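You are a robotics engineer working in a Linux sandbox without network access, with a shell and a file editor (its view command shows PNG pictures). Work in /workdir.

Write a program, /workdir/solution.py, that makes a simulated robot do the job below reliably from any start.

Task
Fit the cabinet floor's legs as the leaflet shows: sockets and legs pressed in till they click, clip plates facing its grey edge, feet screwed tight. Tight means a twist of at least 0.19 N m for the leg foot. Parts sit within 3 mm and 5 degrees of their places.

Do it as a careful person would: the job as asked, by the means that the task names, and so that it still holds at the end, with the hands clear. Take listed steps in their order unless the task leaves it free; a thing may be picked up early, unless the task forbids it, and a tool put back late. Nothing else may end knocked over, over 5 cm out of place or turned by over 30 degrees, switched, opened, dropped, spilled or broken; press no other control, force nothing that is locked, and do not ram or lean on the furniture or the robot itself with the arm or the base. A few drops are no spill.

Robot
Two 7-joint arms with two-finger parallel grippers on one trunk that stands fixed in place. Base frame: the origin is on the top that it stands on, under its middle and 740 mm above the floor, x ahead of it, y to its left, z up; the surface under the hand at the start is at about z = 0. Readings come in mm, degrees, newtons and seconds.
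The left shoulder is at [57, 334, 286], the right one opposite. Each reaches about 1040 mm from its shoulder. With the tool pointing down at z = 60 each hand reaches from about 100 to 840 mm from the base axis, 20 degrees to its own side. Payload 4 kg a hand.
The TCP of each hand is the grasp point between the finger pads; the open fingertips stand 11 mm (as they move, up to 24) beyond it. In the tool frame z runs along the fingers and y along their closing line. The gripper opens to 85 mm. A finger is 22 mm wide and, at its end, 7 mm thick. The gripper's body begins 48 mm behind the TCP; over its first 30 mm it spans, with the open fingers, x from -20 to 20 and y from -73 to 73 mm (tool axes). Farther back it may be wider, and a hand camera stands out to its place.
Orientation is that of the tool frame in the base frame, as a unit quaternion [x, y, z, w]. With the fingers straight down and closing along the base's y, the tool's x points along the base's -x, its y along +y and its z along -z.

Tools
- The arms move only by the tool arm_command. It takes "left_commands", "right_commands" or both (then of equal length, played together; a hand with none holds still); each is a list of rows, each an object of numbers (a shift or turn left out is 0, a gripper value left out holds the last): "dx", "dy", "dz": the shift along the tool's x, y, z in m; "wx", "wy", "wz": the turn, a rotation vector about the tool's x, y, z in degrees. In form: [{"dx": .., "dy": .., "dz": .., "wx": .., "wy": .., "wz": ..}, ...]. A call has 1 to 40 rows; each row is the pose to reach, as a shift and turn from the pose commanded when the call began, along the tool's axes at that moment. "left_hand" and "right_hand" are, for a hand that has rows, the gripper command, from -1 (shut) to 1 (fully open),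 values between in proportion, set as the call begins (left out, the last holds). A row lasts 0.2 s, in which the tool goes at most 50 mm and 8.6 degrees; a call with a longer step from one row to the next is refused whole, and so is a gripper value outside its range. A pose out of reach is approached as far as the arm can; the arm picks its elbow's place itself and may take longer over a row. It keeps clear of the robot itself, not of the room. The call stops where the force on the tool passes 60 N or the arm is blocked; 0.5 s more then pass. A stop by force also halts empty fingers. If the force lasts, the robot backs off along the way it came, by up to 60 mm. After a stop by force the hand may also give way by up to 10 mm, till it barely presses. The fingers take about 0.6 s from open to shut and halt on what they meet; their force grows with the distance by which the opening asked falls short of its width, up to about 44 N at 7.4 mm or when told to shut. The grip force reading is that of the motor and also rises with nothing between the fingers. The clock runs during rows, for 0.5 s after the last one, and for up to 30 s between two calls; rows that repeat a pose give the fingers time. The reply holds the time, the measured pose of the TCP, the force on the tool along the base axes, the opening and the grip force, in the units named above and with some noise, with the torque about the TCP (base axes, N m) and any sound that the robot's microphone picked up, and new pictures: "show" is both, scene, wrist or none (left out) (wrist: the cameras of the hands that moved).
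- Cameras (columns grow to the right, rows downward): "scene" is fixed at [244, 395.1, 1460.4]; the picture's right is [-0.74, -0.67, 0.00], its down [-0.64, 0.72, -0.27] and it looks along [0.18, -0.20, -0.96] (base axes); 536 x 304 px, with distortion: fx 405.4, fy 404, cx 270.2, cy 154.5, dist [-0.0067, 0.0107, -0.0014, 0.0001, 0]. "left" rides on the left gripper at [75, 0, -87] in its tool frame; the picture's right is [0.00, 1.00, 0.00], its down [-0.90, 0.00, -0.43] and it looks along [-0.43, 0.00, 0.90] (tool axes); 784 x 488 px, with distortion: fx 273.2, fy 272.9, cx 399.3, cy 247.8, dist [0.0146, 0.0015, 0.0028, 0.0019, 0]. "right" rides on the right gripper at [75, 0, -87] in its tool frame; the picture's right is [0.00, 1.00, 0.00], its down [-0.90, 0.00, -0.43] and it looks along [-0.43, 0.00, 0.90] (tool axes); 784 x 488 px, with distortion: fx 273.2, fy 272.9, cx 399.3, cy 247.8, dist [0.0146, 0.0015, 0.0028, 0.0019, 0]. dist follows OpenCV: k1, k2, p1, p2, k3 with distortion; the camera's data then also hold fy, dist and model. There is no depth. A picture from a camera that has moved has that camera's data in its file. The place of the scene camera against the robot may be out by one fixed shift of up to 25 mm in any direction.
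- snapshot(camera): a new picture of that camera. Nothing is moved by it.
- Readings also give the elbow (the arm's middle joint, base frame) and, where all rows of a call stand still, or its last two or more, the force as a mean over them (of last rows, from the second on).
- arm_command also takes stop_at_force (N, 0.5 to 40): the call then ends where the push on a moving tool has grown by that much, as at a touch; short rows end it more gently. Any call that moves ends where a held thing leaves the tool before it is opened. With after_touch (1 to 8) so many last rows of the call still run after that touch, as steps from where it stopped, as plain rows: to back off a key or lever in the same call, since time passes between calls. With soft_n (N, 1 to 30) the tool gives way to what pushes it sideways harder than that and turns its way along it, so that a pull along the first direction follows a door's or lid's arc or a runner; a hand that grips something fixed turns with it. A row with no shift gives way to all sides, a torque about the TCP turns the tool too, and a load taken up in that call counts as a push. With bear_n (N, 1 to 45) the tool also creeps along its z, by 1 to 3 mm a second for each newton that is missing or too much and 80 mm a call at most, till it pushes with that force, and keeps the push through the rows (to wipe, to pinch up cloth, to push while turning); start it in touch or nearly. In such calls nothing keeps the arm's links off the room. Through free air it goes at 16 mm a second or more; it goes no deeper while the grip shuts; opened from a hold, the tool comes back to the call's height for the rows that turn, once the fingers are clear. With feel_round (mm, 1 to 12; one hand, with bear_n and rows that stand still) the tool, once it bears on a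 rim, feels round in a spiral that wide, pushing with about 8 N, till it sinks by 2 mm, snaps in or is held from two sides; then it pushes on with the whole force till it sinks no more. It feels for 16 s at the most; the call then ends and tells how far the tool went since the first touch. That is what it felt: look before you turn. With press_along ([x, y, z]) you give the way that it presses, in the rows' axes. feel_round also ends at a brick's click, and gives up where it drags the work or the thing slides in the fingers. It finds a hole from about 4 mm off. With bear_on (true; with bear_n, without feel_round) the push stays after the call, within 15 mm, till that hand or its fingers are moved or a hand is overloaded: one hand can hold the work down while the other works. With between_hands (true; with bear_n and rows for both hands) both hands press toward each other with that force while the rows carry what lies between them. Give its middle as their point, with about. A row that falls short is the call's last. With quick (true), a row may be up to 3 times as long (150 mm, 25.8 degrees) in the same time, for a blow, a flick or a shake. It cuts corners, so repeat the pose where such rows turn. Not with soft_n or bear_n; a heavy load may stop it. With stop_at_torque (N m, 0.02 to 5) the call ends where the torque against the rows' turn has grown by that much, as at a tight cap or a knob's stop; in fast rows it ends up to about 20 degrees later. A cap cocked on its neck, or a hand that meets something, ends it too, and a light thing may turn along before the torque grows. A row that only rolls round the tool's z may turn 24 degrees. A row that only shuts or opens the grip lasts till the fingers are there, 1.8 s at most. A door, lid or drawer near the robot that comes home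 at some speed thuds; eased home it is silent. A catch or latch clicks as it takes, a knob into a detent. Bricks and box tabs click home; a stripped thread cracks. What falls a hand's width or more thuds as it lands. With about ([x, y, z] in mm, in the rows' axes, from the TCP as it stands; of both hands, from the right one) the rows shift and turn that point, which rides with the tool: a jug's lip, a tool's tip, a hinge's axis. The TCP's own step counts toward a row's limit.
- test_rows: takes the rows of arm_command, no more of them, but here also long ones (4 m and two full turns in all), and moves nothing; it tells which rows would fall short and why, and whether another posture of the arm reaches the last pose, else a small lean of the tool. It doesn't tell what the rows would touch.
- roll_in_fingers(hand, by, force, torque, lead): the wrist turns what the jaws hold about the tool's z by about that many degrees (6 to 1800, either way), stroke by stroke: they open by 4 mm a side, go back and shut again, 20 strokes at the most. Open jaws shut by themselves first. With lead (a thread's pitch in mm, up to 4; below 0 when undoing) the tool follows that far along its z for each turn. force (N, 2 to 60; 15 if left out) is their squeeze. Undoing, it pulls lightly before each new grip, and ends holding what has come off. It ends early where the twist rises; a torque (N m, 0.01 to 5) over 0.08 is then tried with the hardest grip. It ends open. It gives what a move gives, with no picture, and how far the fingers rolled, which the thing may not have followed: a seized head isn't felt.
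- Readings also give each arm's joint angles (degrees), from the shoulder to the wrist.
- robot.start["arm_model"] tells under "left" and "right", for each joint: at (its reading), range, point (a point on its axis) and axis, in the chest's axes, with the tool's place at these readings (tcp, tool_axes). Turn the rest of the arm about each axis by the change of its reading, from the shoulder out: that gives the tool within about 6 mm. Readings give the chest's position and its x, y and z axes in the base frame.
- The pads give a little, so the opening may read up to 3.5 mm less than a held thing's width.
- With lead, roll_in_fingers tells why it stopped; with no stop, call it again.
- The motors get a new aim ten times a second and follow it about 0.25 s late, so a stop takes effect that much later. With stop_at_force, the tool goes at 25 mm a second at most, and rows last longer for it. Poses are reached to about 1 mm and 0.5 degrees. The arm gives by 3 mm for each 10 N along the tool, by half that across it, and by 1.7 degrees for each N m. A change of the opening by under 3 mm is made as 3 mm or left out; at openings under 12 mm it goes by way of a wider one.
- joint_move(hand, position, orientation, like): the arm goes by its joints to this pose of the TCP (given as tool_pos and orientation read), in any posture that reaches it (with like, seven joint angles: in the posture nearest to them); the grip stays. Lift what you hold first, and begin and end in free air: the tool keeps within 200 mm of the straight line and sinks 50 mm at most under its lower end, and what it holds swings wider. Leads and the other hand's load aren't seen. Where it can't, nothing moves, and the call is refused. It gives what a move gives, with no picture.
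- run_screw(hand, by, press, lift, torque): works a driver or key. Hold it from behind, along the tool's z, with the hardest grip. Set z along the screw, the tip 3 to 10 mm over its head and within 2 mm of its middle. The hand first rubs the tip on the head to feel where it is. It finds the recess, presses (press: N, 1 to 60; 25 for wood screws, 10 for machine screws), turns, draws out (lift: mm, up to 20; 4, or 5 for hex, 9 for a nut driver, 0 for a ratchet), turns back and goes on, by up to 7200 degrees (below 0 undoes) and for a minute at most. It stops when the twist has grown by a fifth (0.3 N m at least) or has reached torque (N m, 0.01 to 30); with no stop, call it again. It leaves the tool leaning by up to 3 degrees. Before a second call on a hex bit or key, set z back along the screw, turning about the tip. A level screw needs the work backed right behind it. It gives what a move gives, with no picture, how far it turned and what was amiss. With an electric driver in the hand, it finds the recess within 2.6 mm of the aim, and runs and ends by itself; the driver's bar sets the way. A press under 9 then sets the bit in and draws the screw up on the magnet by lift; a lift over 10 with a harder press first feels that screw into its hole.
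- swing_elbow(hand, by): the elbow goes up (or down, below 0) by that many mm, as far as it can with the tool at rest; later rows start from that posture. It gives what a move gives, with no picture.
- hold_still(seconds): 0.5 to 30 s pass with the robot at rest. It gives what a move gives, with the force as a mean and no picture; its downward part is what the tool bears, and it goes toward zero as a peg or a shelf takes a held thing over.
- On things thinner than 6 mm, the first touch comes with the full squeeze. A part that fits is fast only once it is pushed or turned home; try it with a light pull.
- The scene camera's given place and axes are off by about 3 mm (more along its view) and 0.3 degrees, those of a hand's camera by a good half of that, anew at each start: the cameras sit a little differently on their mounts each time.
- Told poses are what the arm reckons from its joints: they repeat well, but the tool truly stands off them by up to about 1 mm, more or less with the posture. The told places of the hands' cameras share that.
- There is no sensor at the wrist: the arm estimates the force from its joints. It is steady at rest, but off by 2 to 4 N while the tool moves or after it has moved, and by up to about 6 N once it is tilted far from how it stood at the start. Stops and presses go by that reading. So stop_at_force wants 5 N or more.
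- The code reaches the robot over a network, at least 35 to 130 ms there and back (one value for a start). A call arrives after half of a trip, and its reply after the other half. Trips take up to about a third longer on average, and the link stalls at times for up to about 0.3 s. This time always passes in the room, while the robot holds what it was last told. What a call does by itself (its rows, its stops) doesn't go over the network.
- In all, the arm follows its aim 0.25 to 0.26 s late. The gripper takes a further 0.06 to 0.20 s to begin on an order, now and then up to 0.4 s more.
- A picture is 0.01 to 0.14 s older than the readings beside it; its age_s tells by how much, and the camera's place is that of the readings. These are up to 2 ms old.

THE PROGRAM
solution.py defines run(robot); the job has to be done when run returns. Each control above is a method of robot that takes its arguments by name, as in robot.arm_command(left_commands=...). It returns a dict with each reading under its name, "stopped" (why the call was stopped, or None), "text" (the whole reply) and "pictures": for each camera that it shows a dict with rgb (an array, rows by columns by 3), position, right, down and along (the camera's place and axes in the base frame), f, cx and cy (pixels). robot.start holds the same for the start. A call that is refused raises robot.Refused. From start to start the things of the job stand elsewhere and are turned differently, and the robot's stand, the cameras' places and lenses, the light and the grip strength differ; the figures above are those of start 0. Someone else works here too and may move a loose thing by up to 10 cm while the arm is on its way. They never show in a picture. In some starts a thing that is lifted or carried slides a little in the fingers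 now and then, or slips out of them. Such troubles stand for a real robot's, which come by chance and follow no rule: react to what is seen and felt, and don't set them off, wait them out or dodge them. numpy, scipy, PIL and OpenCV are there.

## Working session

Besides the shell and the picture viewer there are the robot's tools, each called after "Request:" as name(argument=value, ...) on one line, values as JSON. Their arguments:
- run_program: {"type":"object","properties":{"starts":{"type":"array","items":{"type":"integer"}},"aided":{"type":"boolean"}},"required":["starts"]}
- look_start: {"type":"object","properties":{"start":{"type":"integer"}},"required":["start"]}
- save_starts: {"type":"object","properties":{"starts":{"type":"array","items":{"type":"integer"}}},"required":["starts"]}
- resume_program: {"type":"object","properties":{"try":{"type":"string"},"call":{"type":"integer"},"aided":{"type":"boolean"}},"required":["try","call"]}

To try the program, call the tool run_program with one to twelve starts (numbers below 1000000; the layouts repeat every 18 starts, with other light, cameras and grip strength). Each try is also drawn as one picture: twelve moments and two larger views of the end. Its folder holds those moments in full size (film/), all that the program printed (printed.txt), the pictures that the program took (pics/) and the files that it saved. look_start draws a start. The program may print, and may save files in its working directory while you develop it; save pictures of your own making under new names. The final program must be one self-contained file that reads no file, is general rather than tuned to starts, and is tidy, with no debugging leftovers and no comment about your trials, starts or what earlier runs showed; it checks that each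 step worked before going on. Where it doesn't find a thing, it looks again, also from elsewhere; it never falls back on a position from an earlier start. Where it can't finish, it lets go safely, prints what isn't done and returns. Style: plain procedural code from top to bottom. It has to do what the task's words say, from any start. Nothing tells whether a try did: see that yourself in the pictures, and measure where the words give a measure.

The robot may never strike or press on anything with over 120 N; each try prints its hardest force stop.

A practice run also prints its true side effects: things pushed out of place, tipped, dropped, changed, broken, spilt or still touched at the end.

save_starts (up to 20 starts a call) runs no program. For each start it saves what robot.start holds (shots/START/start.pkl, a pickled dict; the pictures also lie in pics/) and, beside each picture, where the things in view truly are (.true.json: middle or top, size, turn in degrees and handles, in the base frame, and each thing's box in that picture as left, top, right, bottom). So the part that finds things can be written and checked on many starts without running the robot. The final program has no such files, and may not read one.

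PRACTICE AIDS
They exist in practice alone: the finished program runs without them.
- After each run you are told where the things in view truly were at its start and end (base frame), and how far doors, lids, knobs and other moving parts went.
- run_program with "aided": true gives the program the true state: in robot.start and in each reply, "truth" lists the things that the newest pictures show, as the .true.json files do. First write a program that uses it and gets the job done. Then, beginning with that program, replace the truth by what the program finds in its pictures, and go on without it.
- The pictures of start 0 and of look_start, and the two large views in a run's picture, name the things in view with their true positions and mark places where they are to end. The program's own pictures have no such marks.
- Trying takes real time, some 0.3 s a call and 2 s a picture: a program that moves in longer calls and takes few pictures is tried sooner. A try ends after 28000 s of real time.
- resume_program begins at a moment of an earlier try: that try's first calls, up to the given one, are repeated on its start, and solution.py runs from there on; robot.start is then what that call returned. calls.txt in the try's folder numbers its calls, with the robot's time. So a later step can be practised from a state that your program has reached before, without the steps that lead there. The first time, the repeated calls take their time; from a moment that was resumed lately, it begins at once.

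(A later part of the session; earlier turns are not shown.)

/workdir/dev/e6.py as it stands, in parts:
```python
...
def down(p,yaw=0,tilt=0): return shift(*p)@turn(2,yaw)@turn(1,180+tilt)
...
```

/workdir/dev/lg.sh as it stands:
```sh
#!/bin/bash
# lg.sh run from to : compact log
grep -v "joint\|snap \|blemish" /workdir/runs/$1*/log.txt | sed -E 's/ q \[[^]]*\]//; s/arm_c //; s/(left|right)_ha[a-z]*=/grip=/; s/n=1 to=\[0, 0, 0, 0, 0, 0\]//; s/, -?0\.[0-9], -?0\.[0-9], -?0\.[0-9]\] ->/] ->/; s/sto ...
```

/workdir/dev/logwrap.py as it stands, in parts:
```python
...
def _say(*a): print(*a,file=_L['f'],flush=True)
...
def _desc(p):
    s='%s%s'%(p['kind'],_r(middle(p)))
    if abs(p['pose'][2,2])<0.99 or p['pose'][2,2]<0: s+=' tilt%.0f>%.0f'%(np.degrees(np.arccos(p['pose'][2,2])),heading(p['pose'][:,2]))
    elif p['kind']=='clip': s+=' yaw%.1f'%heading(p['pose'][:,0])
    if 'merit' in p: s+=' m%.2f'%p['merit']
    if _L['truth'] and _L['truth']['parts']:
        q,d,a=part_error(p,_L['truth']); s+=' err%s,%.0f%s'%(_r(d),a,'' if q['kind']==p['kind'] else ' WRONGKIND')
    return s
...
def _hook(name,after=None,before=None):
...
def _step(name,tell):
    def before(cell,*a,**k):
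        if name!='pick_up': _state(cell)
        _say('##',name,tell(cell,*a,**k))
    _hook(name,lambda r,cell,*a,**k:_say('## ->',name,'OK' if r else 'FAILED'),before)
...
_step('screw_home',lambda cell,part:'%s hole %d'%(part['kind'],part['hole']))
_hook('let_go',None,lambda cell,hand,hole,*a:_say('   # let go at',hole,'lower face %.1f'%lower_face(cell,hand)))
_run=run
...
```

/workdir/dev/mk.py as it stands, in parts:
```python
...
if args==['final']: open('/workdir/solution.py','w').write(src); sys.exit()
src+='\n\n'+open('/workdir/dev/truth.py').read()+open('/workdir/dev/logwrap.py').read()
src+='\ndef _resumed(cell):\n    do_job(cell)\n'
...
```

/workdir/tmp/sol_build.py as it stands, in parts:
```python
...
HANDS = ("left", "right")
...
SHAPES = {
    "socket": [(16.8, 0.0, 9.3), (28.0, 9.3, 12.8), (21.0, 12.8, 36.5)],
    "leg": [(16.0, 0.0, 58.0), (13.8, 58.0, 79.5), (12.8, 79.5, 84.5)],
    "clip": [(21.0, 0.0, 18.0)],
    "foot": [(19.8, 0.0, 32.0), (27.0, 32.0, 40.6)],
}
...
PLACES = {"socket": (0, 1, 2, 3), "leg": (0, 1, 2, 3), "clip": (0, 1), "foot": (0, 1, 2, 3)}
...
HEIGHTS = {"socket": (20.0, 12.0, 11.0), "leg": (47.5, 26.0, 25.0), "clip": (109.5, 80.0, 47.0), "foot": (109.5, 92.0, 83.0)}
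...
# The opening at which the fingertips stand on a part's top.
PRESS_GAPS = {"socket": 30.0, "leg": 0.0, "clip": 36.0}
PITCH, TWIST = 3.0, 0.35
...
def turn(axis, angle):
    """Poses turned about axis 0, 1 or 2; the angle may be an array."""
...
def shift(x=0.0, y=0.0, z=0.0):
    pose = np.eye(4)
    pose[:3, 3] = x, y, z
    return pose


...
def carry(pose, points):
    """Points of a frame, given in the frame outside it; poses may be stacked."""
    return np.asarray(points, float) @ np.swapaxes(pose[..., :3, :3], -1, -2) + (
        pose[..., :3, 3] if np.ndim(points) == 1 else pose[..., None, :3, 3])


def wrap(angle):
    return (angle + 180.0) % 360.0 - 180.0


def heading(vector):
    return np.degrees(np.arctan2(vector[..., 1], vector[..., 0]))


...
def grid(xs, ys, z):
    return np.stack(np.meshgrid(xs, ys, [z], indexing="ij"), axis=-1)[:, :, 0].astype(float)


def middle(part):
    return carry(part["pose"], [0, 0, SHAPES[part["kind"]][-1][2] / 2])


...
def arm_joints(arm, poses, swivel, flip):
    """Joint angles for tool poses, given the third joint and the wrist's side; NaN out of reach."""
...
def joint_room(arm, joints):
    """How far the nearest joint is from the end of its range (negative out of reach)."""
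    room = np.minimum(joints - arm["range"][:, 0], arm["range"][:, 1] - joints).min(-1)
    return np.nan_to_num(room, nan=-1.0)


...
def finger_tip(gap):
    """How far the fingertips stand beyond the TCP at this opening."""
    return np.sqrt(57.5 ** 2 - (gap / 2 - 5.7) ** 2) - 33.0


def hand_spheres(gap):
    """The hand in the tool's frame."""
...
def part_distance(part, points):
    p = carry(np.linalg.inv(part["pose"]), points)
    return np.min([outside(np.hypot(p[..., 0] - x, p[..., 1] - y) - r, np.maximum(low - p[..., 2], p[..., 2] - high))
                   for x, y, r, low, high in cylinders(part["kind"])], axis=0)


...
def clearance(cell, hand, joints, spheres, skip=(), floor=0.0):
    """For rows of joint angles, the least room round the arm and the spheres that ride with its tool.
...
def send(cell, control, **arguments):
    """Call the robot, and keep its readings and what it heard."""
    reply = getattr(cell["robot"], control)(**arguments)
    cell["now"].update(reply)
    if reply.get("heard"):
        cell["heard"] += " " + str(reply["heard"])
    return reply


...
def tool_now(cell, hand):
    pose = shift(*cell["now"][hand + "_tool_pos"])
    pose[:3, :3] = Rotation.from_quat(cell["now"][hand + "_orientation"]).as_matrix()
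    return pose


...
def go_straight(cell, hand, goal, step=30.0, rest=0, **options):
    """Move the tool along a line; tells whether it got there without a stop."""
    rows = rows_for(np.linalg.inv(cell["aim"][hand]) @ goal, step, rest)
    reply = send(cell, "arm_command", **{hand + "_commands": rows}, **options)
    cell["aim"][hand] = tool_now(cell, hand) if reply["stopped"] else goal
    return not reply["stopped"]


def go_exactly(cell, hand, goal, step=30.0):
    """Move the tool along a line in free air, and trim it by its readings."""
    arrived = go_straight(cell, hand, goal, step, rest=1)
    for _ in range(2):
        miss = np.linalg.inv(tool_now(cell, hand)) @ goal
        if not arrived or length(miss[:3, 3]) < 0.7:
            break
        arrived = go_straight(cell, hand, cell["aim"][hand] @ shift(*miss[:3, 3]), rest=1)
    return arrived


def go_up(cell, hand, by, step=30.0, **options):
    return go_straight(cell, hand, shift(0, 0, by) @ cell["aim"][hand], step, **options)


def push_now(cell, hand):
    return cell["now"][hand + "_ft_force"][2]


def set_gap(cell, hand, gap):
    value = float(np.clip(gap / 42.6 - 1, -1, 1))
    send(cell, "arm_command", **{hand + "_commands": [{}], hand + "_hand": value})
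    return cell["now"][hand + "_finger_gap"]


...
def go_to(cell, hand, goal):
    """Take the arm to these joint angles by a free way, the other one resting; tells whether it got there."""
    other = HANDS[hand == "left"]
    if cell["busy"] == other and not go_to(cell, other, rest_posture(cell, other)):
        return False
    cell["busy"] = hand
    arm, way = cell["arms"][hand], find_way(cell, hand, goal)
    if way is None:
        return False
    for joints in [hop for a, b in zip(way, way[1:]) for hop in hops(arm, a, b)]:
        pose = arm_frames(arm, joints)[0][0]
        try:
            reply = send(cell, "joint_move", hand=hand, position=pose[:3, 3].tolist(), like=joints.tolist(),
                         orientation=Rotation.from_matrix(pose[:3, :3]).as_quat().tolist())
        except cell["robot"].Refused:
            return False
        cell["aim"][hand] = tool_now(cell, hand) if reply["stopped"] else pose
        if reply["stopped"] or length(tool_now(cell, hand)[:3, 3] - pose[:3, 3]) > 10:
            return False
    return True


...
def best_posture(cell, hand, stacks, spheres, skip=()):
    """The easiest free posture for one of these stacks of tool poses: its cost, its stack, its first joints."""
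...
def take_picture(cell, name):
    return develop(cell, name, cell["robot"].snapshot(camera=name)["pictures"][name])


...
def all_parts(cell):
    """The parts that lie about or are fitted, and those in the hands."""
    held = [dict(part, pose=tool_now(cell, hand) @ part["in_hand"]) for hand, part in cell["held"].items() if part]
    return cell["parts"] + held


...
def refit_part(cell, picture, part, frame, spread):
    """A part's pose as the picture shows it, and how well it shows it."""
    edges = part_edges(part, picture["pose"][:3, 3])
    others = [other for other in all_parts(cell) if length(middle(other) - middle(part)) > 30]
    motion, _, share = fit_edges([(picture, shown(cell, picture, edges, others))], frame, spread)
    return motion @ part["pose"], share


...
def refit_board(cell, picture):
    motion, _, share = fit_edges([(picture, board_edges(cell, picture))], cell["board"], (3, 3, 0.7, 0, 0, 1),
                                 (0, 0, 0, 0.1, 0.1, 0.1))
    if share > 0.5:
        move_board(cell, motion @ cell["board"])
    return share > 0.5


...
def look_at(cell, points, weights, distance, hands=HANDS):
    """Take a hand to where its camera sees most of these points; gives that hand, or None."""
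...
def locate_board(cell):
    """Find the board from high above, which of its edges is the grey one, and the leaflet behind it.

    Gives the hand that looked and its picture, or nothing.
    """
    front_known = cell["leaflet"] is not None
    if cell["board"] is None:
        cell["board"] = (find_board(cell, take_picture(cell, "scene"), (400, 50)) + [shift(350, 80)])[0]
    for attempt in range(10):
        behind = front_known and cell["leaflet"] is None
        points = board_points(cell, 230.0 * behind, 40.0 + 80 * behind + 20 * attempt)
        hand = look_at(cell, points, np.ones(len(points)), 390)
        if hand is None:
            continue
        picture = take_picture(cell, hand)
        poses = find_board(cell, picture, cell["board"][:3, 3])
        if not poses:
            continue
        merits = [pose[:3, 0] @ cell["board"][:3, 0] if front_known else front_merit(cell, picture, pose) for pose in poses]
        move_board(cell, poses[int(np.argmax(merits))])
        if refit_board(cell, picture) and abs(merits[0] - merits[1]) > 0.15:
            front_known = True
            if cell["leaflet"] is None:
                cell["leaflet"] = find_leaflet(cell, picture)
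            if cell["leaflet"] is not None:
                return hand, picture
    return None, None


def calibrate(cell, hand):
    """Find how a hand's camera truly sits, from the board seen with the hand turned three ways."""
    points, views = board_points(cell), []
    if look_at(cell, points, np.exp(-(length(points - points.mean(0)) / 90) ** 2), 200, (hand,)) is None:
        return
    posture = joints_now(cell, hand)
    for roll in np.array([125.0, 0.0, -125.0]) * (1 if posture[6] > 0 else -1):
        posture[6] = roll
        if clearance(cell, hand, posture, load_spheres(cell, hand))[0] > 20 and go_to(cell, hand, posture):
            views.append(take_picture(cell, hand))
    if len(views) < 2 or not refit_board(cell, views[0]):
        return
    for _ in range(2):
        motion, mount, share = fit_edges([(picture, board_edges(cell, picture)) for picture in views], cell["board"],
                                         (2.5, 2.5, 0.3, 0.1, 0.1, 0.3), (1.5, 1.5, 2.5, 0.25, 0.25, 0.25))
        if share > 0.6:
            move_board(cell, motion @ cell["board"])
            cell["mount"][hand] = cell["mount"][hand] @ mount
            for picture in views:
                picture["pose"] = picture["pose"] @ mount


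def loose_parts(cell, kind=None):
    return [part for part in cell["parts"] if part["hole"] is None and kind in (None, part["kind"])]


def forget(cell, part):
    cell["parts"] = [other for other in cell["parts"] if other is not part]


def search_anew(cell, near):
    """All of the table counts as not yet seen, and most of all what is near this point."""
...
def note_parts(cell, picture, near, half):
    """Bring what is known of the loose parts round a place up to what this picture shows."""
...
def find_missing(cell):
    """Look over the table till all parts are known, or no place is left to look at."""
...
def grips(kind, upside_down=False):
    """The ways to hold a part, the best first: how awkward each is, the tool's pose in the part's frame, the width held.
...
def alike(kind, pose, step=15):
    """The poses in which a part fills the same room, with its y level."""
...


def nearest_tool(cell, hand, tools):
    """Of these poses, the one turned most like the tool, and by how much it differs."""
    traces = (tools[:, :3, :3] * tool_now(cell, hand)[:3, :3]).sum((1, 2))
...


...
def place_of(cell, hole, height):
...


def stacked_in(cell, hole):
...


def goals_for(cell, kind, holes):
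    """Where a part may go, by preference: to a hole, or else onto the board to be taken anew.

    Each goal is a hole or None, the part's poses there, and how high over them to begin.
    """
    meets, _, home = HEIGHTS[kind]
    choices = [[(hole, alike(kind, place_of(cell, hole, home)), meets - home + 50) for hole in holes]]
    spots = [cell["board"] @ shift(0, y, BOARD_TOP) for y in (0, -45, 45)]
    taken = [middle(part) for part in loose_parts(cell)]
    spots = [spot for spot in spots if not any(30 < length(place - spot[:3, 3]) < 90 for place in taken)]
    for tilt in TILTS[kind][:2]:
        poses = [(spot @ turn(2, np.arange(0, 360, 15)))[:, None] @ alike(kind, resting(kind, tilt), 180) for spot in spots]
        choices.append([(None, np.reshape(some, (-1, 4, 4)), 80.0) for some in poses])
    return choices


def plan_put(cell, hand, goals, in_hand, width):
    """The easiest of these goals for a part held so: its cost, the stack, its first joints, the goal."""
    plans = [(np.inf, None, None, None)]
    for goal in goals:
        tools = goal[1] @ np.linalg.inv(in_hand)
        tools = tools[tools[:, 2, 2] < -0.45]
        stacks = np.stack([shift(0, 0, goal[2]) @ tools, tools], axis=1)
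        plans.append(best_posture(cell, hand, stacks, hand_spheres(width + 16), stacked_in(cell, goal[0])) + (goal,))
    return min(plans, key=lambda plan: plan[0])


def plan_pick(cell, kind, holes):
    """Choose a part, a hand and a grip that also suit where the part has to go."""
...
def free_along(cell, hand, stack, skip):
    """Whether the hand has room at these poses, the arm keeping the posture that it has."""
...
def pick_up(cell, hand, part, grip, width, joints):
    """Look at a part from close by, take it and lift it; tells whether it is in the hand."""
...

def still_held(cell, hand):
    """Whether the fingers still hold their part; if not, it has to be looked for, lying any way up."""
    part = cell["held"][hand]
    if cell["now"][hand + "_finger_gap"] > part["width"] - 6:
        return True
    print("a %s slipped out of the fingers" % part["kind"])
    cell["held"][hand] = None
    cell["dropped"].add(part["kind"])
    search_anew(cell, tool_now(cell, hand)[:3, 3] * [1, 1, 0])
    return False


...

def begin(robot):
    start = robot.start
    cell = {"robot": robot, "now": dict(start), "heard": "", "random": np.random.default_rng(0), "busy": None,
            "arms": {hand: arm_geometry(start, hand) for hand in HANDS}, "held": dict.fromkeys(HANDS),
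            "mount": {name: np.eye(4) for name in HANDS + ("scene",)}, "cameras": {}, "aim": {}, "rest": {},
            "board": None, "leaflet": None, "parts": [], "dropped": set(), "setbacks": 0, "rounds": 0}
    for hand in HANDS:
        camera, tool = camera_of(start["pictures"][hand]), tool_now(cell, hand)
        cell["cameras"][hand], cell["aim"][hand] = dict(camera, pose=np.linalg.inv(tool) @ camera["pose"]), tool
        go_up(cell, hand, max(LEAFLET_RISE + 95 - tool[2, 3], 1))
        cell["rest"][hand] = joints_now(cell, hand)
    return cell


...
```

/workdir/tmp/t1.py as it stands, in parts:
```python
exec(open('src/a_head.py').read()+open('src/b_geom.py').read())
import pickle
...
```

```bash
cd /workdir && python3 - <<'EOF'
def sub(path,old,new):
    s=open(path).read()
    assert s.count(old)==1,(path,old,s.count(old))
    open(path,'w').write(s.replace(old,new))
def cut(path,a,b,new):
    s=open(path).read()
    i=s.index(a); j=s.index(b,i)
    open(path,'w').write(s[:i]+new+s[j:])
D='src/d_move.py'; G='src/g_task.py'; A='src/a_head.py'; F='src/f_look.py'
sub(A,'"clip": 36.0}','"clip": 36.0, "foot": 0.0}')
sub(D,'''    """Call the robot, and keep its readings and what it heard."""
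    reply = getattr(cell["robot"], control)(**arguments)
''','''    """Call the robot, and keep its readings and what it heard; a refused call counts as stopped."""
    try:
        reply = getattr(cell["robot"], control)(**arguments)
    except cell["robot"].Refused:
        return {"stopped": "refused"}
''')
cut(D,'def go_exactly','def go_up','')
sub(D,'''def push_now(''','''def draw_back(cell, hand, by):
    """Lift the empty hand off the work. Leaving a thing that it pressed may stop it once."""
    goal = shift(0, 0, by) @ tool_now(cell, hand)
    return go_straight(cell, hand, goal) or go_straight(cell, hand, goal)


def push_now(''')
sub(D,'''        try:
            reply = send(cell, "joint_move", hand=hand, position=pose[:3, 3].tolist(), like=joints.tolist(),
                         orientation=Rotation.from_matrix(pose[:3, :3]).as_quat().tolist())
        except cell["robot"].Refused:
            return False
''','''        reply = send(cell, "joint_move", hand=hand, position=pose[:3, 3].tolist(), like=joints.tolist(),
                     orientation=Rotation.from_matrix(pose[:3, :3]).as_quat().tolist())
''')
sub(F,'''def calibrate(cell, hand):''','''def board_in_place(cell, picture):
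    """Fit the board to a close picture. Where that fails, find it anew from above, unless that was just done."""
    if refit_board(cell, picture) or cell["located"] == cell["rounds"] - 1:
        return True
    cell["located"] = cell["rounds"]
    locate_board(cell)
    return False


def calibrate(cell, hand):''')
sub(G,'''    choices = [[(hole, alike(kind, place_of(cell, hole, home)), meets - home + 50) for hole in holes]]
''','''    holes = [hole for hole in holes
             if all(part_distance(part, place_of(cell, hole, meets)[:3, 3]) > 30 for part in loose_parts(cell))]
    choices = [[(hole, alike(kind, place_of(cell, hole, home)), meets - home + 50) for hole in holes]]
''')
cut(G,'    plans = [(np.inf, None, None, None)]','    return min(plans','''    plans, spheres = [(np.inf, None, None, None)], hand_spheres(width + 16)
    for goal in goals:
        tools, stacked = goal[1] @ np.linalg.inv(in_hand), stacked_in(cell, goal[0])
        tools = tools[tools[:, 2, 2] < -0.45]
        for part in stacked:
            tools = tools[(part_distance(part, carry(tools, spheres[:, :3])) > spheres[:, 3]).all(1)]
        stacks = np.stack([shift(0, 0, goal[2]) @ tools, tools], axis=1)
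        plans.append(best_posture(cell, hand, stacks, spheres, stacked) + (goal,))
''')
sub(G,'''    picture = take_picture(cell, hand)
    refit_board(cell, picture)
    forget(cell, part)
    note_parts(cell, picture, expected, 220)
''','''    forget(cell, part)
    note_parts(cell, take_picture(cell, hand), expected, 220)
''')
cut(G,'def still_held','def begin','''def give_up_on(cell, part, near):
    """A part is not where it should be, so it has to be looked for, lying any way up."""
    forget(cell, part)
    cell["dropped"].add(part["kind"])
    search_anew(cell, near * [1, 1, 0])


def still_held(cell, hand):
    part = cell["held"][hand]
    if part is not None and cell["now"][hand + "_finger_gap"] < part["width"] - 6:
        print("a %s slipped out of the fingers" % part["kind"])
        cell["held"][hand] = None
        give_up_on(cell, part, tool_now(cell, hand)[:3, 3])
    return cell["held"][hand] is not None


def check_hold(cell, hand, picture):
    """See whether the part has slid or turned in the fingers; a large change has to show clearly."""
    part, tool = cell["held"][hand], tool_now(cell, hand)
    seen, spin = dict(part, pose=tool @ part["in_hand"]), part["kind"] == "clip"
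    frame = tool @ turn(1, np.degrees(np.arctan2(part["in_hand"][0, 2], part["in_hand"][2, 2])))
    pose, share = refit_part(cell, picture, seen, frame, (0.7, 0.3, 0.7, 0, 0.6, spin))
    slid, slid_share = refit_part(cell, picture, seen, frame, (3.5, 0.3, 3.5, 0, 4, 4 * spin))
    if max(share, slid_share) > 0.45:
        part["in_hand"] = np.linalg.inv(tool) @ (slid if slid_share > share + 0.1 else pose)


def lower_face(cell, hand):
    return (tool_now(cell, hand) @ cell["held"][hand]["in_hand"])[2, 3]


def insert(cell, hand, seat):
    """Lower a part into or onto what takes it, feeling round if it lands on the rim; tells whether it is in."""
    kind = cell["held"][hand]["kind"]
    meets, loose, home = HEIGHTS[kind]
    lowest = home if kind == "clip" else loose

    def lands(force):
        touched = not go_up(cell, hand, lowest - 11 - lower_face(cell, hand), 2.0, stop_at_force=force)
        return still_held(cell, hand) and touched

    if not go_straight(cell, hand, shift(0, 0, meets + 7 - home) @ seat, 5.0, stop_at_force=10):
        return False
    free = push_now(cell, hand)
    if not lands(8):
        return False
    if lower_face(cell, hand) > (meets + loose) / 2:
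        send(cell, "arm_command", **{hand + "_commands": [{}, {}]}, bear_n=8, feel_round=5,
             press_along=(-tool_now(cell, hand)[2, :3]).tolist())
        for _ in range(5):
            if push_now(cell, hand) - free > 4:
                go_up(cell, hand, (push_now(cell, hand) - free) / 2.5)
        cell["aim"][hand] = tool_now(cell, hand)
        if not (still_held(cell, hand) and lands(8)):
            return False
    inside = lowest - 5 < lower_face(cell, hand) < (meets + loose) / 2
    if inside and lower_face(cell, hand) > lowest + 15:
        lands(26)
    return inside


def put_down(cell, hand, holes):
    """Take what the hand holds to one of these holes, else onto the board, else back; tells whether it let go."""
    part = cell["held"][hand]
    kind = part["kind"]
    for goals in goals_for(cell, kind, holes if part["misses"] < 3 else ()) + [[(None, part["pose"][None], 80.0)]]:
        _, _, joints, goal = plan_put(cell, hand, goals, part["in_hand"], part["width"])
        if goal is not None:
            break
    arrived = goal is not None and go_to(cell, hand, joints)
    if not still_held(cell, hand) or not arrived:
        part["misses"] += 1
        return False
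    hole, poses, _ = goal
    before, picture = cell["board"], take_picture(cell, hand)
    check_hold(cell, hand, picture)
    if hole is not None and not board_in_place(cell, picture):
        return False
    part["misses"] += 1
    seat, turned = nearest_tool(cell, hand, cell["board"] @ np.linalg.inv(before) @ poses @ np.linalg.inv(part["in_hand"]))
    if turned > 12 or not free_along(cell, hand, seat[None], stacked_in(cell, hole)):
        return False
    cell["heard"], pose = "", seat @ part["in_hand"]
    if hole is None:
        if go_straight(cell, hand, shift(0, 0, 12) @ seat, 5.0, stop_at_force=10):
            go_up(cell, hand, -26, 2.0, stop_at_force=8)
    elif insert(cell, hand, seat) or not still_held(cell, hand):
        face = (tool_now(cell, hand) @ part["in_hand"])[2, 3]
        pose = place_of(cell, hole, min(HEIGHTS[kind][1:], key=lambda height: abs(height - face)))
    else:
        go_up(cell, hand, 50)
        return False
    set_gap(cell, hand, part["width"] + 16)
    cell["held"][hand] = None
    cell["parts"].append({"kind": kind, "pose": pose, "hole": hole, "home": False, "range": np.inf})
    draw_back(cell, hand, 90)
    return True


# ---------------------------------------------------------------- pressing and screwing home

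def stand_over(cell, part, gap, height, hands=HANDS):
    """Bring a hand upright over a fitted part, with room to go down to that height; gives the hand, or None."""
    kind, hole = part["kind"], part["hole"]
    over, upright = HEIGHTS[kind][0] + SHAPES[kind][-1][2] + 45, turn(2, np.arange(0, 360, 15)) @ turn(1, 180)
    stacks = np.stack([place_of(cell, hole, z) @ upright for z in (over, height)], axis=1)
    plans = [best_posture(cell, hand, stacks, hand_spheres(gap), stacked_in(cell, hole)) + (hand,) for hand in hands]
    cost, _, joints, hand = min(plans, key=lambda plan: plan[0])
    if cost == np.inf or not go_to(cell, hand, joints) or not board_in_place(cell, take_picture(cell, hand)):
        return None
    set_gap(cell, hand, gap)
    return hand if go_straight(cell, hand, nearest_tool(cell, hand, place_of(cell, hole, over - 12) @ upright)[0]) else None


def proud(cell, hand, kind):
    """How far the fingertips are above the top that this part has when it is home."""
    return tool_now(cell, hand)[2, 3] - finger_tip(PRESS_GAPS[kind]) - HEIGHTS[kind][2] - SHAPES[kind][-1][2]


def feel_top(cell, hand, part):
    """Set the fingertips on the part under them; tells whether it is there, and in its seat."""
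    kind = part["kind"]
    _, loose, home = HEIGHTS[kind]
    touched = not go_up(cell, hand, -proud(cell, hand, kind) - 10, 3.0, stop_at_force=8)
    if touched and -5 < proud(cell, hand, kind) < loose - home + 5:
        return True
    draw_back(cell, hand, 90)
    give_up_on(cell, part, middle(part))
    return False


def press_home(cell, part):
    """Press a part with the fingertips till it clicks, or a clip till it sits on the socket."""
    kind = part["kind"]
    if kind != "clip" and "snap" in cell["heard"]:
        return True
    hand = stand_over(cell, part, PRESS_GAPS[kind], HEIGHTS[kind][2] + SHAPES[kind][-1][2] + finger_tip(PRESS_GAPS[kind]))
    if hand is None:
        return False
    free, pressed = push_now(cell, hand), False
    if not feel_top(cell, hand, part):
        return False
    for _ in range(30):
        push = push_now(cell, hand) - free
        pressed = proud(cell, hand, kind) < 1.5 and push > 25 if kind == "clip" else "snap" in cell["heard"]
        if pressed or push > 53 or not go_up(cell, hand, -np.clip((55 - push) / 3, 1.5, 6.0), 3.0, rest=1):
            break
    draw_back(cell, hand, 85 if kind == "clip" else 50)
    return pressed


def face_front(cell, part):
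    """See whether a fitted clip's plate faces the grey edge; if it does not, turn the clip on its leg."""
    hole, home = part["hole"], HEIGHTS["clip"][2]
    ahead = carry(place_of(cell, hole, 0), grid([40, 70], [-30, 0, 30], 0).reshape(-1, 3))
    part["pose"], hand = place_of(cell, hole, home), look_at(cell, ahead, np.ones(len(ahead)), 170)
    picture = None if hand is None else take_picture(cell, hand)
    if picture is None or not board_in_place(cell, picture):
        return False
    place = place_of(cell, hole, home)
    fits = [refit_part(cell, picture, dict(part, pose=place @ turn(2, off)), place, (0.4, 0.4, 0.6, 0, 0, 5))
            for off in (0, -15, 15)]
    pose = max(fits, key=lambda fit: fit[1])[0]
    if abs(wrap(heading(pose[:, 0]) - heading(place[:, 0]))) < 3:
        return True
    for _, grip, width in grips("clip"):
        for hand in HANDS:
            _, stack, joints, goal = plan_put(cell, hand, [(hole, pose[None], 100.0)], np.linalg.inv(grip), width)
            if goal is not None and go_to(cell, hand, joints):
                set_gap(cell, hand, width + 16)
                if go_straight(cell, hand, stack[1], 5.0, stop_at_force=10):
                    set_gap(cell, hand, width - 4)
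                    go_straight(cell, hand, place @ grip, 5.0, rest=2)
                    set_gap(cell, hand, width + 16)
                draw_back(cell, hand, 100)
                return False
    return False


def screwing_room(cell, hand, part):
    """The least room for an arm as it turns a foot, its elbow swinging to either side."""
    tools = place_of(cell, part["hole"], HEIGHTS["foot"][2]) @ turn(2, np.arange(0, 360, 30)) @ grips("foot")[0][1]
    joints = np.vstack([arm_joints(cell["arms"][hand], tools, swivel, 1) for swivel in (-60, 0, 60)])
    if not (joint_room(cell["arms"][hand], joints * [1, 1, 1, 1, 1, 1, 0]) > 3).all():
        return -np.inf
    return clearance(cell, hand, joints, hand_spheres(70), stacked_in(cell, part["hole"])).min()


def screw_home(cell, part):
    """Run a foot down its thread till the twist rises, and feel that it is down."""
    _, grip, width = grips("foot")[0]
    rooms = {hand: min(screwing_room(cell, hand, part), 25) for hand in HANDS}
    height = part["pose"][2, 3] + grip[2, 3]
    hand = stand_over(cell, part, width + 16, height, [hand for hand in HANDS if rooms[hand] == max(rooms.values())])
    if hand is None:
        return False
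    stopped = None
    if (go_up(cell, hand, height - tool_now(cell, hand)[2, 3], 5.0, stop_at_force=10)
            and abs(set_gap(cell, hand, width - 8) - width) < 4.5):
        for _ in range(4):
            stopped = stopped or send(cell, "roll_in_fingers", hand=hand, by=1300, force=20, torque=TWIST, lead=PITCH)["stopped"]
        cell["aim"][hand] = tool_now(cell, hand)
    set_gap(cell, hand, width + 16)
    draw_back(cell, hand, 40)
    set_gap(cell, hand, PRESS_GAPS["foot"])
    if not feel_top(cell, hand, part):
        return False
    above = proud(cell, hand, "foot")
    part["pose"] = place_of(cell, part["hole"], HEIGHTS["foot"][2] + max(above, 0))
    draw_back(cell, hand, 50)
    return "twist" in str(stopped) and above < 2


# ---------------------------------------------------------------- the job

def make_fast(cell, part):
    if part["kind"] == "foot":
        return screw_home(cell, part)
    return press_home(cell, part) and (part["kind"] != "clip" or face_front(cell, part))


def fit_all(cell, kind):
    """One of the leaflet's steps; gives the holes at which it is not done."""
    while True:
        placed = [part for part in cell["parts"] if part["kind"] == kind and part["hole"] is not None]
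        loose = [part for part in placed if not part["home"]]
        holes = [hole for hole in PLACES[kind] if hole not in [part["hole"] for part in placed]]
        holding = [hand for hand in HANDS if cell["held"][hand] is not None]
        cell["rounds"] += 1
        if not (holes or loose) or cell["setbacks"] > 12 or cell["rounds"] > 150:
            return holes + [part["hole"] for part in loose]
        if loose:
            part = loose[0]
            done = part["home"] = make_fast(cell, part)
            if done:
                part["pose"], cell["setbacks"] = place_of(cell, part["hole"], HEIGHTS[kind][2]), 0
        elif holding:
            done = put_down(cell, holding[0], holes)
        else:
            find_missing(cell)
            plan = plan_pick(cell, kind, holes)
            done = plan is not None and pick_up(cell, *plan)
            if plan is None:
                cell["dropped"].add(kind)
                search_anew(cell, cell["board"][:3, 3])
        cell["setbacks"] += not done


''')
sub(G,'"setbacks": 0, "rounds": 0}','"setbacks": 0, "rounds": 0, "located": None}')
L='dev/logwrap.py'
sub(L,'''_hook('let_go',None,lambda cell,hand,hole,*a:_say('   # let go at',hole,'lower face %.1f'%lower_face(cell,hand)))''',
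'''_hook('insert',lambda r,cell,hand,*a:_say('   # insert',r,'lower face %.1f'%lower_face(cell,hand) if cell['held'][hand] else 'lost'))
_hook('feel_top',lambda r,cell,hand,part:_say('   # top',r,'proud %.1f'%proud(cell,hand,part['kind'])))
_hook('check_hold',lambda r,cell,hand,*a:_say('   # held now',_desc(all_parts(cell)[-1])),lambda cell,hand,*a:None)
_step('face_front',lambda cell,part:'hole %d'%part['hole'])
_hook('locate_board',None,lambda cell:_say('## locate_board'))''')
EOF
python3 dev/mk.py && python3 -m pyflakes tmp/sol_build.py 2>&1 | head; timeout 550 python3 tmp/p1.py 0 5 6 12 15
```

```text
python3.13: No module named pyflakes
== 0 14 [np.float64(-50.0), np.float64(15.0)]
s:l+0>0(10,0.3s) s:l-30>2(8,0.2s) [v1+28]s:l-45>1(24,0.3s) [v1+18][v1+11]s:l+60>3(26,0.4s) 
l:l-45>3(16,0.3s) [v2+10]l:l-45>1(21,0.4s) [v1+0][v1+16]l:r+90>STAGE(19,1.2s) l:l-45>0(20,0.3s) [v1+7][v1+11]l:l-110>STAGE(20,1.0s) l:r+45>2(16,0.2s) 
[v1+12][v1+3]c:r+0>1(17,0.3s) [v1+0][v1+16]c:r+30>STAGE(11,1.2s) c:l+0>0(17,0.4s) 
[v2+1]f:l+0>3(18,0.5s) screw [69, 52] [v1+15]f:r+0>1(19,0.4s) screw [50, 50] [v1+51]f:r-15>2(21,0.3s) screw [-99, 63] f:r-15>0(31,0.2s) screw [50, -99] 

== 5 14 [np.float64(-50.0), np.float64(-50.0)]
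s:l+0>2(24,0.5s) s:l-15>3(25,0.3s) s:r+0>0(18,0.3s) [v1+2][v2+29]s:r-45>1(19,0.6s) 
[v1+1]l:r-45>1(20,0.4s) [v1+11][v1+23]l:r+45>2(21,0.5s) [v2+23]l:r+45>3(35,0.4s) [v1+1][v2+0]l:r-60>0(22,0.5s) 
[v1+8]c:l+0>1(37,0.6s) [v1+0]c:l-15>0(66,0.4s) 
f:l+0>3(11,0.2s) screw [69, 69] f:l+0>1(19,0.1s) screw [50, 50] f:l+0>2(39,0.1s) screw [69, 69] [v1+2][v1+11]f:l-15>0(39,0.3s) screw [-99, 22] 

== 6 14 [np.float64(-50.0), np.float64(-50.0)]
s:r+0>2(10,0.6s) s:r+0>0(10,0.1s) s:r+0>3(34,0.2s) [v1+2]s:r-30>1(32,0.3s) 
[v1+18]l:r-45>3(23,0.5s) [v2+20][v2+21][v1+1]l:l-45>1(20,1.3s) [v1+0][v1+13]l:r-60>0(70,1.2s) [v1+0][v3+37]l:l-110>STAGE(16,1.0s) [v1+30]l:l-45>2(24,0.3s) 
[v1+32][v1+1]c:l+0>1(36,0.5s) c:r+0>0(22,0.4s) 
f:r+0>3(17,0.3s) screw [69, 69] [v1+1][v1+17]f:r+0>2(29,0.5s) screw [69, 69] f:r-30>1(26,0.6s) screw [17, 50] f:r-30>0(15,0.5s) screw [50, 17] 

== 12 12 [np.float64(-50.0), np.float64(-50.0)]
s:l+0>3(25,0.4s) [v1+26][v1+34]s:l+15>1(16,0.5s) 
l:l-45>3(18,0.2s) [v1+5]l:r-45>2(34,0.5s) [v1+6]l:r-45>0(43,0.4s) [v2+2]l:r-30>1(75,0.4s) 
[v2+6]c:l+0>1(43,0.6s) [v1+0]c:l-30>0(50,0.5s) 
[v1+0]f:l+0>1(10,0.2s) screw [13, 69] [v1+11][v1+12]f:l+0>3(20,0.7s) screw [50, 50] [v1+13]f:l-15>2(26,0.4s) screw [69, 66] f:l-15>0(62,0.2s) screw [-99, -18] 

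== 15 13 [np.float64(-50.0), np.float64(-50.0)]
s:l+15>2(29,0.3s) s:l+0>3(33,0.1s) s:l-30>0(37,0.3s) 
[v1+3]l:l-45>3(19,0.2s) [v1+2]l:l-45>1(21,0.3s) [v1+8]l:r+45>2(38,0.6s) [v1+16]l:l-45>0(27,0.5s) 
[v1+20]c:l+0>1(32,0.2s) c:l-15>0(57,0.3s) 
f:l+0>3(9,0.2s) screw [69, 69] f:l+0>1(11,0.1s) screw [50, 50] f:l+0>2(47,0.3s) screw [69, 69] [v1+6][v1+0]f:l-30>0(21,0.7s) screw [-99, 22] 
```

Request:
run_program(starts=[0,12], aided=true)

```text
start 0: the program ran to its end; ended at 1123 s after 455 calls; force stops 0; side effects: none; picture: runs/021_start0/film.png
truly, at the start (base frame, mm): toe kick clip middle [456.0, -139.0, 9.0], turned 171.0 degrees; toe kick clip middle [810.0, -62.0, 9.0], turned 7.0 degrees; leg socket middle [990.0, 167.0, 18.0], turned 140.0 degrees; cabinet leg middle [70.0, 153.0, 16.0], turned 12.0 degrees; leg foot middle [264.0, 139.0, 21.0], turned 97.0 degrees; leg socket middle [672.0, 292.0, 18.0], turned -80.0 degrees; cabinet leg middle [259.0, 9.0, 16.0], turned 5.0 degrees; leg foot middle [273.0, 279.0, 21.0], turned 116.0 degrees; leg socket middle [830.0, 43.0, 18.0], turned 158.0 degrees; cabinet leg middle [175.0, 126.0, 16.0], turned 119.0 degrees; leg foot middle [136.0, -71.0, 21.0], turned -51.0 degrees; leg socket middle [967.0, 5.0, 18.0], turned -144.0 degrees; cabinet leg middle [114.0, 39.0, 16.0], turned 161.0 degrees; leg foot middle [370.0, -140.0, 21.0], turned 175.0 degrees; leaflet middle [529.0, -307.0, 133.0], turned -178.0 degrees; cabinet floor middle [550.0, 43.0, 10.0], turned 180.0 degrees
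truly, at the end (base frame, mm): toe kick clip middle [415.0, 109.0, 56.0], turned -180.0 degrees; toe kick clip middle [685.0, 109.0, 56.0], turned 180.0 degrees; leg socket middle [415.0, -28.0, 29.0], turned -9.0 degrees; cabinet leg middle [415.0, -28.0, 67.0], turned 106.0 degrees; leg foot middle [685.0, -29.0, 113.0], turned -37.0 degrees; leg socket middle [685.0, 101.0, 29.0], turned -94.0 degrees; cabinet leg middle [685.0, 101.0, 67.0], turned -134.0 degrees; leg foot middle [685.0, 101.0, 104.0], turned 26.0 degrees; leg socket middle [685.0, -29.0, 29.0], turned 114.0 degrees; leg foot middle [415.0, -28.0, 104.0], turned -35.0 degrees; leg socket middle [415.0, 102.0, 29.0], turned 171.0 degrees; cabinet leg middle [685.0, -29.0, 67.0], turned 130.0 degrees; leg foot middle [415.0, 102.0, 104.0], turned -155.0 degrees; leaflet middle [529.0, -307.0, 133.0], turned -178.0 degrees
not done: the foot at 1 of the holes, and the leaflet's later steps

start 12: the program ran to its end; ended at 1934 s after 678 calls; force stops 0; side effects: none; picture: runs/021_start12/film.png
truly, at the start (base frame, mm): toe kick clip middle [234.0, 370.0, 9.0], turned 29.0 degrees; toe kick clip middle [430.0, 393.0, 9.0], turned -129.0 degrees; leg socket middle [450.0, 300.0, 18.0], turned 32.0 degrees; cabinet leg middle [225.0, -265.0, 16.0], turned -73.0 degrees; leg foot middle [55.0, -120.0, 21.0], turned -31.0 degrees; cabinet leg middle [395.0, -191.0, 16.0], turned 176.0 degrees; leg foot middle [95.0, -225.0, 21.0], turned 156.0 degrees; leg socket middle [38.0, 134.0, 18.0], turned 149.0 degrees; cabinet leg middle [227.0, -424.0, 16.0], turned -138.0 degrees; leg foot middle [437.0, -352.0, 21.0], turned 155.0 degrees; cabinet leg middle [338.0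, -270.0, 16.0], turned -67.0 degrees; leg foot middle [-29.0, -220.0, 21.0], turned 32.0 degrees; leaflet middle [581.0, -15.0, 133.0], turned -90.0 degrees; cabinet floor middle [257.0, 50.0, 10.0], turned -90.0 degrees
truly, at the end (base frame, mm): toe kick clip middle [196.0, 316.0, 21.0], turned -178.0 degrees; toe kick clip middle [190.0, -89.0, 56.0], turned -89.0 degrees; leg socket middle [328.0, 181.0, 29.0], turned 122.0 degrees; cabinet leg middle [198.0, 181.0, 67.0], turned -46.0 degrees; leg foot middle [55.0, -120.0, 21.0], turned -31.0 degrees; leg socket middle [198.0, -89.0, 29.0], turned -26.0 degrees; cabinet leg middle [328.0, -89.0, 67.0], turned -158.0 degrees; leg foot middle [95.0, -225.0, 21.0], turned 156.0 degrees; leg socket middle [198.0, 181.0, 29.0], turned 133.0 degrees; cabinet leg middle [198.0, -89.0, 67.0], turned -36.0 degrees; leg foot middle [437.0, -352.0, 21.0], turned 155.0 degrees; leg socket middle [328.0, -89.0, 29.0], turned 91.0 degrees; cabinet leg middle [328.0, 181.0, 67.0], turned -60.0 degrees; leg foot middle [-29.0, -220.0, 21.0], turned 32.0 degrees
a clip slipped out of the fingers
not done: the clip at 1 of the holes, and the leaflet's later steps
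```

```bash
cd /workdir; tail -1 runs/021_start0/log.txt runs/021_start12/log.txt 2>/dev/null; grep "^##\|real time\|NO WAY\|REFUSED\|OFFPOST\|Trace" runs/021_start0/log.txt | grep -v "OK$" | cut -c1-170; echo; dev/lg.sh 021_start0 1 2000 200 | tail -45
```

```text
## locate_board
## pick_up left socket[672.1, 292.5, 18.2] m1.55 err[0.1, 0.5, 0.0],0 lean 0 width 41
## put_down left socket [0, 1, 2, 3]
## press_home socket hole 0
## pick_up left socket[830.9, 44.0, 18.2] m1.58 err[0.9, 1.0, 0.0],0 lean 30 width 41
## put_down left socket [1, 2, 3]
## press_home socket hole 2
70 t156 joint l  -> [239.4, 541.0, 395.3] F [0.8, 0.3, 0.0] Tz 0.11 gap 57.5 q [-43, -6, 6, 95, 0, 90, -97] OFFPOSTURE[-50.0, -5.0, 0.0, 95.0, 0.0, 90.0, -96.0] 
71 t160 joint r  -> [684.6, -28.4, 101.2] F [-0.5, -0.9, 1.1] Tz 0.05 gap 85.3 q [26, 66, 3, 33, -3, 81, -144] OFFPOSTURE[26.0, 66.0, 0.0, 33.0, 0.0, 81.0, -146.0] 
## pick_up right socket[969.0, 6.8, 18.2] m1.55 err[2.0, 1.8, 0.0],0 lean 60 width 41
82 t175 joint r  -> [846.4, -101.9, 106.5] F [-0.9, 0.1, -0.6] Tz 0.21 gap 30.0 q [29, 69, 5, 38, 34, 54, -118] OFFPOSTURE[28.0, 69.0, 2.0, 38.0, 37.0, 55.0, -119.0] 
83 t178 joint r  -> [916.7, 6.5, 110.7] F [-0.6, 0.6, -1.0] Tz 0.27 gap 30.0 q [31, 72, 3, 46, 76, 25, -93] OFFPOSTURE[30.0, 72.0, 0.0, 46.0, 78.0, 26.0, -93.0] 
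## put_down right socket [1, 3]
## press_home socket hole 1
## pick_up left socket[989.7, 167.8, 18.2] m1.66 err[-0.3, 0.8, 0.0],0 lean 45 width 41
108 t218 joint r  -> [327.4, -257.3, 395.8] F [-0.1, 1.1, 0.4] Tz -0.01 gap 30.0 q [18, -5, 3, 95, 0, 90, -109] OFFPOSTURE[15.0, -5.0, -0.0, 95.0, -0.0, 90.0, -109.0] 
## put_down left socket [3]
## press_home socket hole 3
## pick_up left leg[261.4, 7.3, 16.0] tilt90>8 m1.12 err[2.4, -1.7, 0.0],3 lean 45 width 32
135 t267 joint l  -> [304.3, 13.1, 106.8] F [0.0, 0.9, 0.1] Tz -0.03 gap 30.0 q [30, 51, -4, 85, -25, 82, 152] OFFPOSTURE[32.0, 51.0, 0.0, 85.0, -27.0, 82.0, 154.0] 
## put_down left leg [0, 1, 2, 3]
## press_home leg hole 0
## pick_up right leg[68.5, 154.0, 16.0] tilt90>11 m1.60 err[-1.5, 1.0, 0.0],-1 lean 45 width 32
## put_down right leg [1, 2, 3]
## press_home leg hole 3
## pick_up right leg[175.6, 125.4, 16.0] tilt90>119 m1.09 err[0.6, -0.6, 0.0],-0 lean 90 width 32
## put_down right leg [1, 2]
## pick_up right leg[505.1, 36.0, 36.0] tilt90>120 err[0.1, 0.0, -80.0],-55 lean 45 width 32
## put_down right leg [1, 2]
## press_home leg hole 1
## pick_up right leg[113.6, 38.4, 16.0] tilt90>162 m1.30 err[-0.4, -0.6, 0.0],1 lean 110 width 32
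## put_down right leg [2]
## pick_up left leg[505.3, 35.9, 36.0] tilt90>75 err[0.3, 1.9, -81.0],52 lean 45 width 32
246 t479 joint r  -> [327.6, -257.3, 395.5] F [0.0, -0.4, 0.1] Tz 0.1 gap 47.6 q [18, -5, 3, 95, 0, 90, -118] OFFPOSTURE[15.0, -5.0, -0.0, 95.0, -0.0, 90.0, -118.0] 
## put_down left leg [2]
## press_home leg hole 2
## pick_up right clip[454.9, -146.5, 9.0] yaw80.5 m1.53 err[0.1, -0.1, 0.0],-1 lean 0 width 42
## put_down right clip [0, 1]
## press_home clip hole 1
## face_front hole 1
## pick_up right clip[809.4, -55.0, 9.0] yaw-82.9 m1.54 err[0.3, -0.4, 0.0],0 lean 30 width 42
## put_down right clip [0]
## pick_up left clip[550.6, 35.5, 29.0] yaw-14.8 err[-0.2, -0.4, -80.0],0 lean 0 width 42
## put_down left clip [0]
## press_home clip hole 0
## face_front hole 0
## pick_up left foot[136.9, -71.0, 20.3] m1.57 err[0.9, -0.0, 0.0],0 lean 0 width 53
## put_down left foot [0, 1, 2, 3]
## screw_home foot hole 3
## pick_up right foot[370.6, -140.3, 20.3] m1.28 err[0.6, -0.3, 0.0],0 lean 0 width 53
## put_down right foot [0, 1, 2]
## screw_home foot hole 1
## pick_up right foot[273.3, 279.3, 20.3] m1.63 err[0.3, 0.3, 0.0],0 lean 15 width 53
## put_down right foot [0, 2]
## screw_home foot hole 0
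## pick_up left foot[264.5, 139.7, 20.3] m1.58 err[0.5, 0.7, 0.0],0 lean 15 width 53
## put_down left foot [2]
## screw_home foot hole 2
## -> screw_home FAILED
## screw_home foot hole 2
## -> screw_home FAILED
## screw_home foot hole 2
## -> screw_home FAILED
## screw_home foot hole 2
## -> screw_home FAILED
## screw_home foot hole 2
## -> screw_home FAILED
## screw_home foot hole 2
## -> screw_home FAILED
## screw_home foot hole 2
## -> screw_home FAILED
## screw_home foot hole 2
## -> screw_home FAILED
## screw_home foot hole 2
## -> screw_home FAILED
## screw_home foot hole 2
## -> screw_home FAILED
## screw_home foot hole 2
## -> screw_home FAILED
## screw_home foot hole 2
## -> screw_home FAILED
## screw_home foot hole 2
## -> screw_home FAILED
real time 849

   #   seen foot[263.7, 140.2, 20.3] m1.45 err[-0.3, 1.2, 0.0],0
442 t1091 l n=1 to=[1.1, 0.3, 15.1] -> [271.6, 132.4, 116.1] F [0.9, 0.5, 0.7] gap 69.2  
443 t1095 l stop_at_=10 n=15 to=[9.1, 0.0, 69.4] -> [265.1, 139.1, 46.5] F [0.4, 0.1, 0.4] gap 69.2  
   # refit pick_up foot[263.4, 139.8, 19.9] m1.45 err[-0.6, 0.8, -0.4],0 moved [-0.3, -0.4, -0.4] turned [0.0, 0.0, 0.0] share 0.74
445 t1097 l grip=-1.0  -> [265.2, 139.0, 46.8] F [0.4, 0.1, 0.5] gap 53.2  
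446 t1098 l n=3 to=[-19.4, 0.0, -72.4] -> [265.7, 139.7, 121.4] F [1.2, 0.3, -0.5] gap 53.2  
## -> pick_up OK
## put_down left foot [2]
   # refit check_hold foot[684.1, -28.6, 179.9] m1.45 err[0.1, 0.4, -1.1],0 moved [-0.5, 0.2, -0.2] turned [0.0, -1.1, -0.0] share 0.70
   # refit check_hold foot[684.1, -28.6, 179.8] m1.45 err[0.1, 0.4, -1.2],0 moved [-0.5, 0.2, -0.3] turned [0.0, -1.7, -0.0] share 0.76
   # held now foot[684.1, -28.6, 179.9] m1.45 err[0.1, 0.4, -1.1],0
   # board [549.3, 37.2] 90.06 err[-0.7, 0.4],0.1 share 0.75 True
450 t1111 l stop_at_=10 n=9 to=[10.5, 0.0, 41.3, 0.0, 1.1, 0.0] -> [683.3, -27.8, 163.7] F [-0.1, 0.8, 0.5] gap 53.2  
451 t1115 l stop_at_=8 n=18 to=[8.6, -0.0, 34.2] -> [683.6, -28.2, 139.0] F [0.8, -0.1, 1.0] gap 53.2  ['TOUCH']
   # insert True lower face 91.6
452 t1116 l grip=0.62  -> [683.7, -28.0, 138.7] F [0.9, 0.5, 0.7] gap 68.7  
453 t1117 l n=3 to=[-22.0, 0.4, -87.0] -> [683.7, -27.7, 228.2] F [0.5, 0.6, -0.6] gap 68.5  
## -> put_down OK
## screw_home foot hole 2
## -> screw_home FAILED
## screw_home foot hole 2
## -> screw_home FAILED
## screw_home foot hole 2
## -> screw_home FAILED
## screw_home foot hole 2
## -> screw_home FAILED
## screw_home foot hole 2
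## -> screw_home FAILED
## screw_home foot hole 2
## -> screw_home FAILED
## screw_home foot hole 2
## -> screw_home FAILED
## screw_home foot hole 2
## -> screw_home FAILED
## screw_home foot hole 2
## -> screw_home FAILED
## screw_home foot hole 2
## -> screw_home FAILED
## screw_home foot hole 2
## -> screw_home FAILED
## screw_home foot hole 2
## -> screw_home FAILED
## screw_home foot hole 2
## -> screw_home FAILED
real time 849
```

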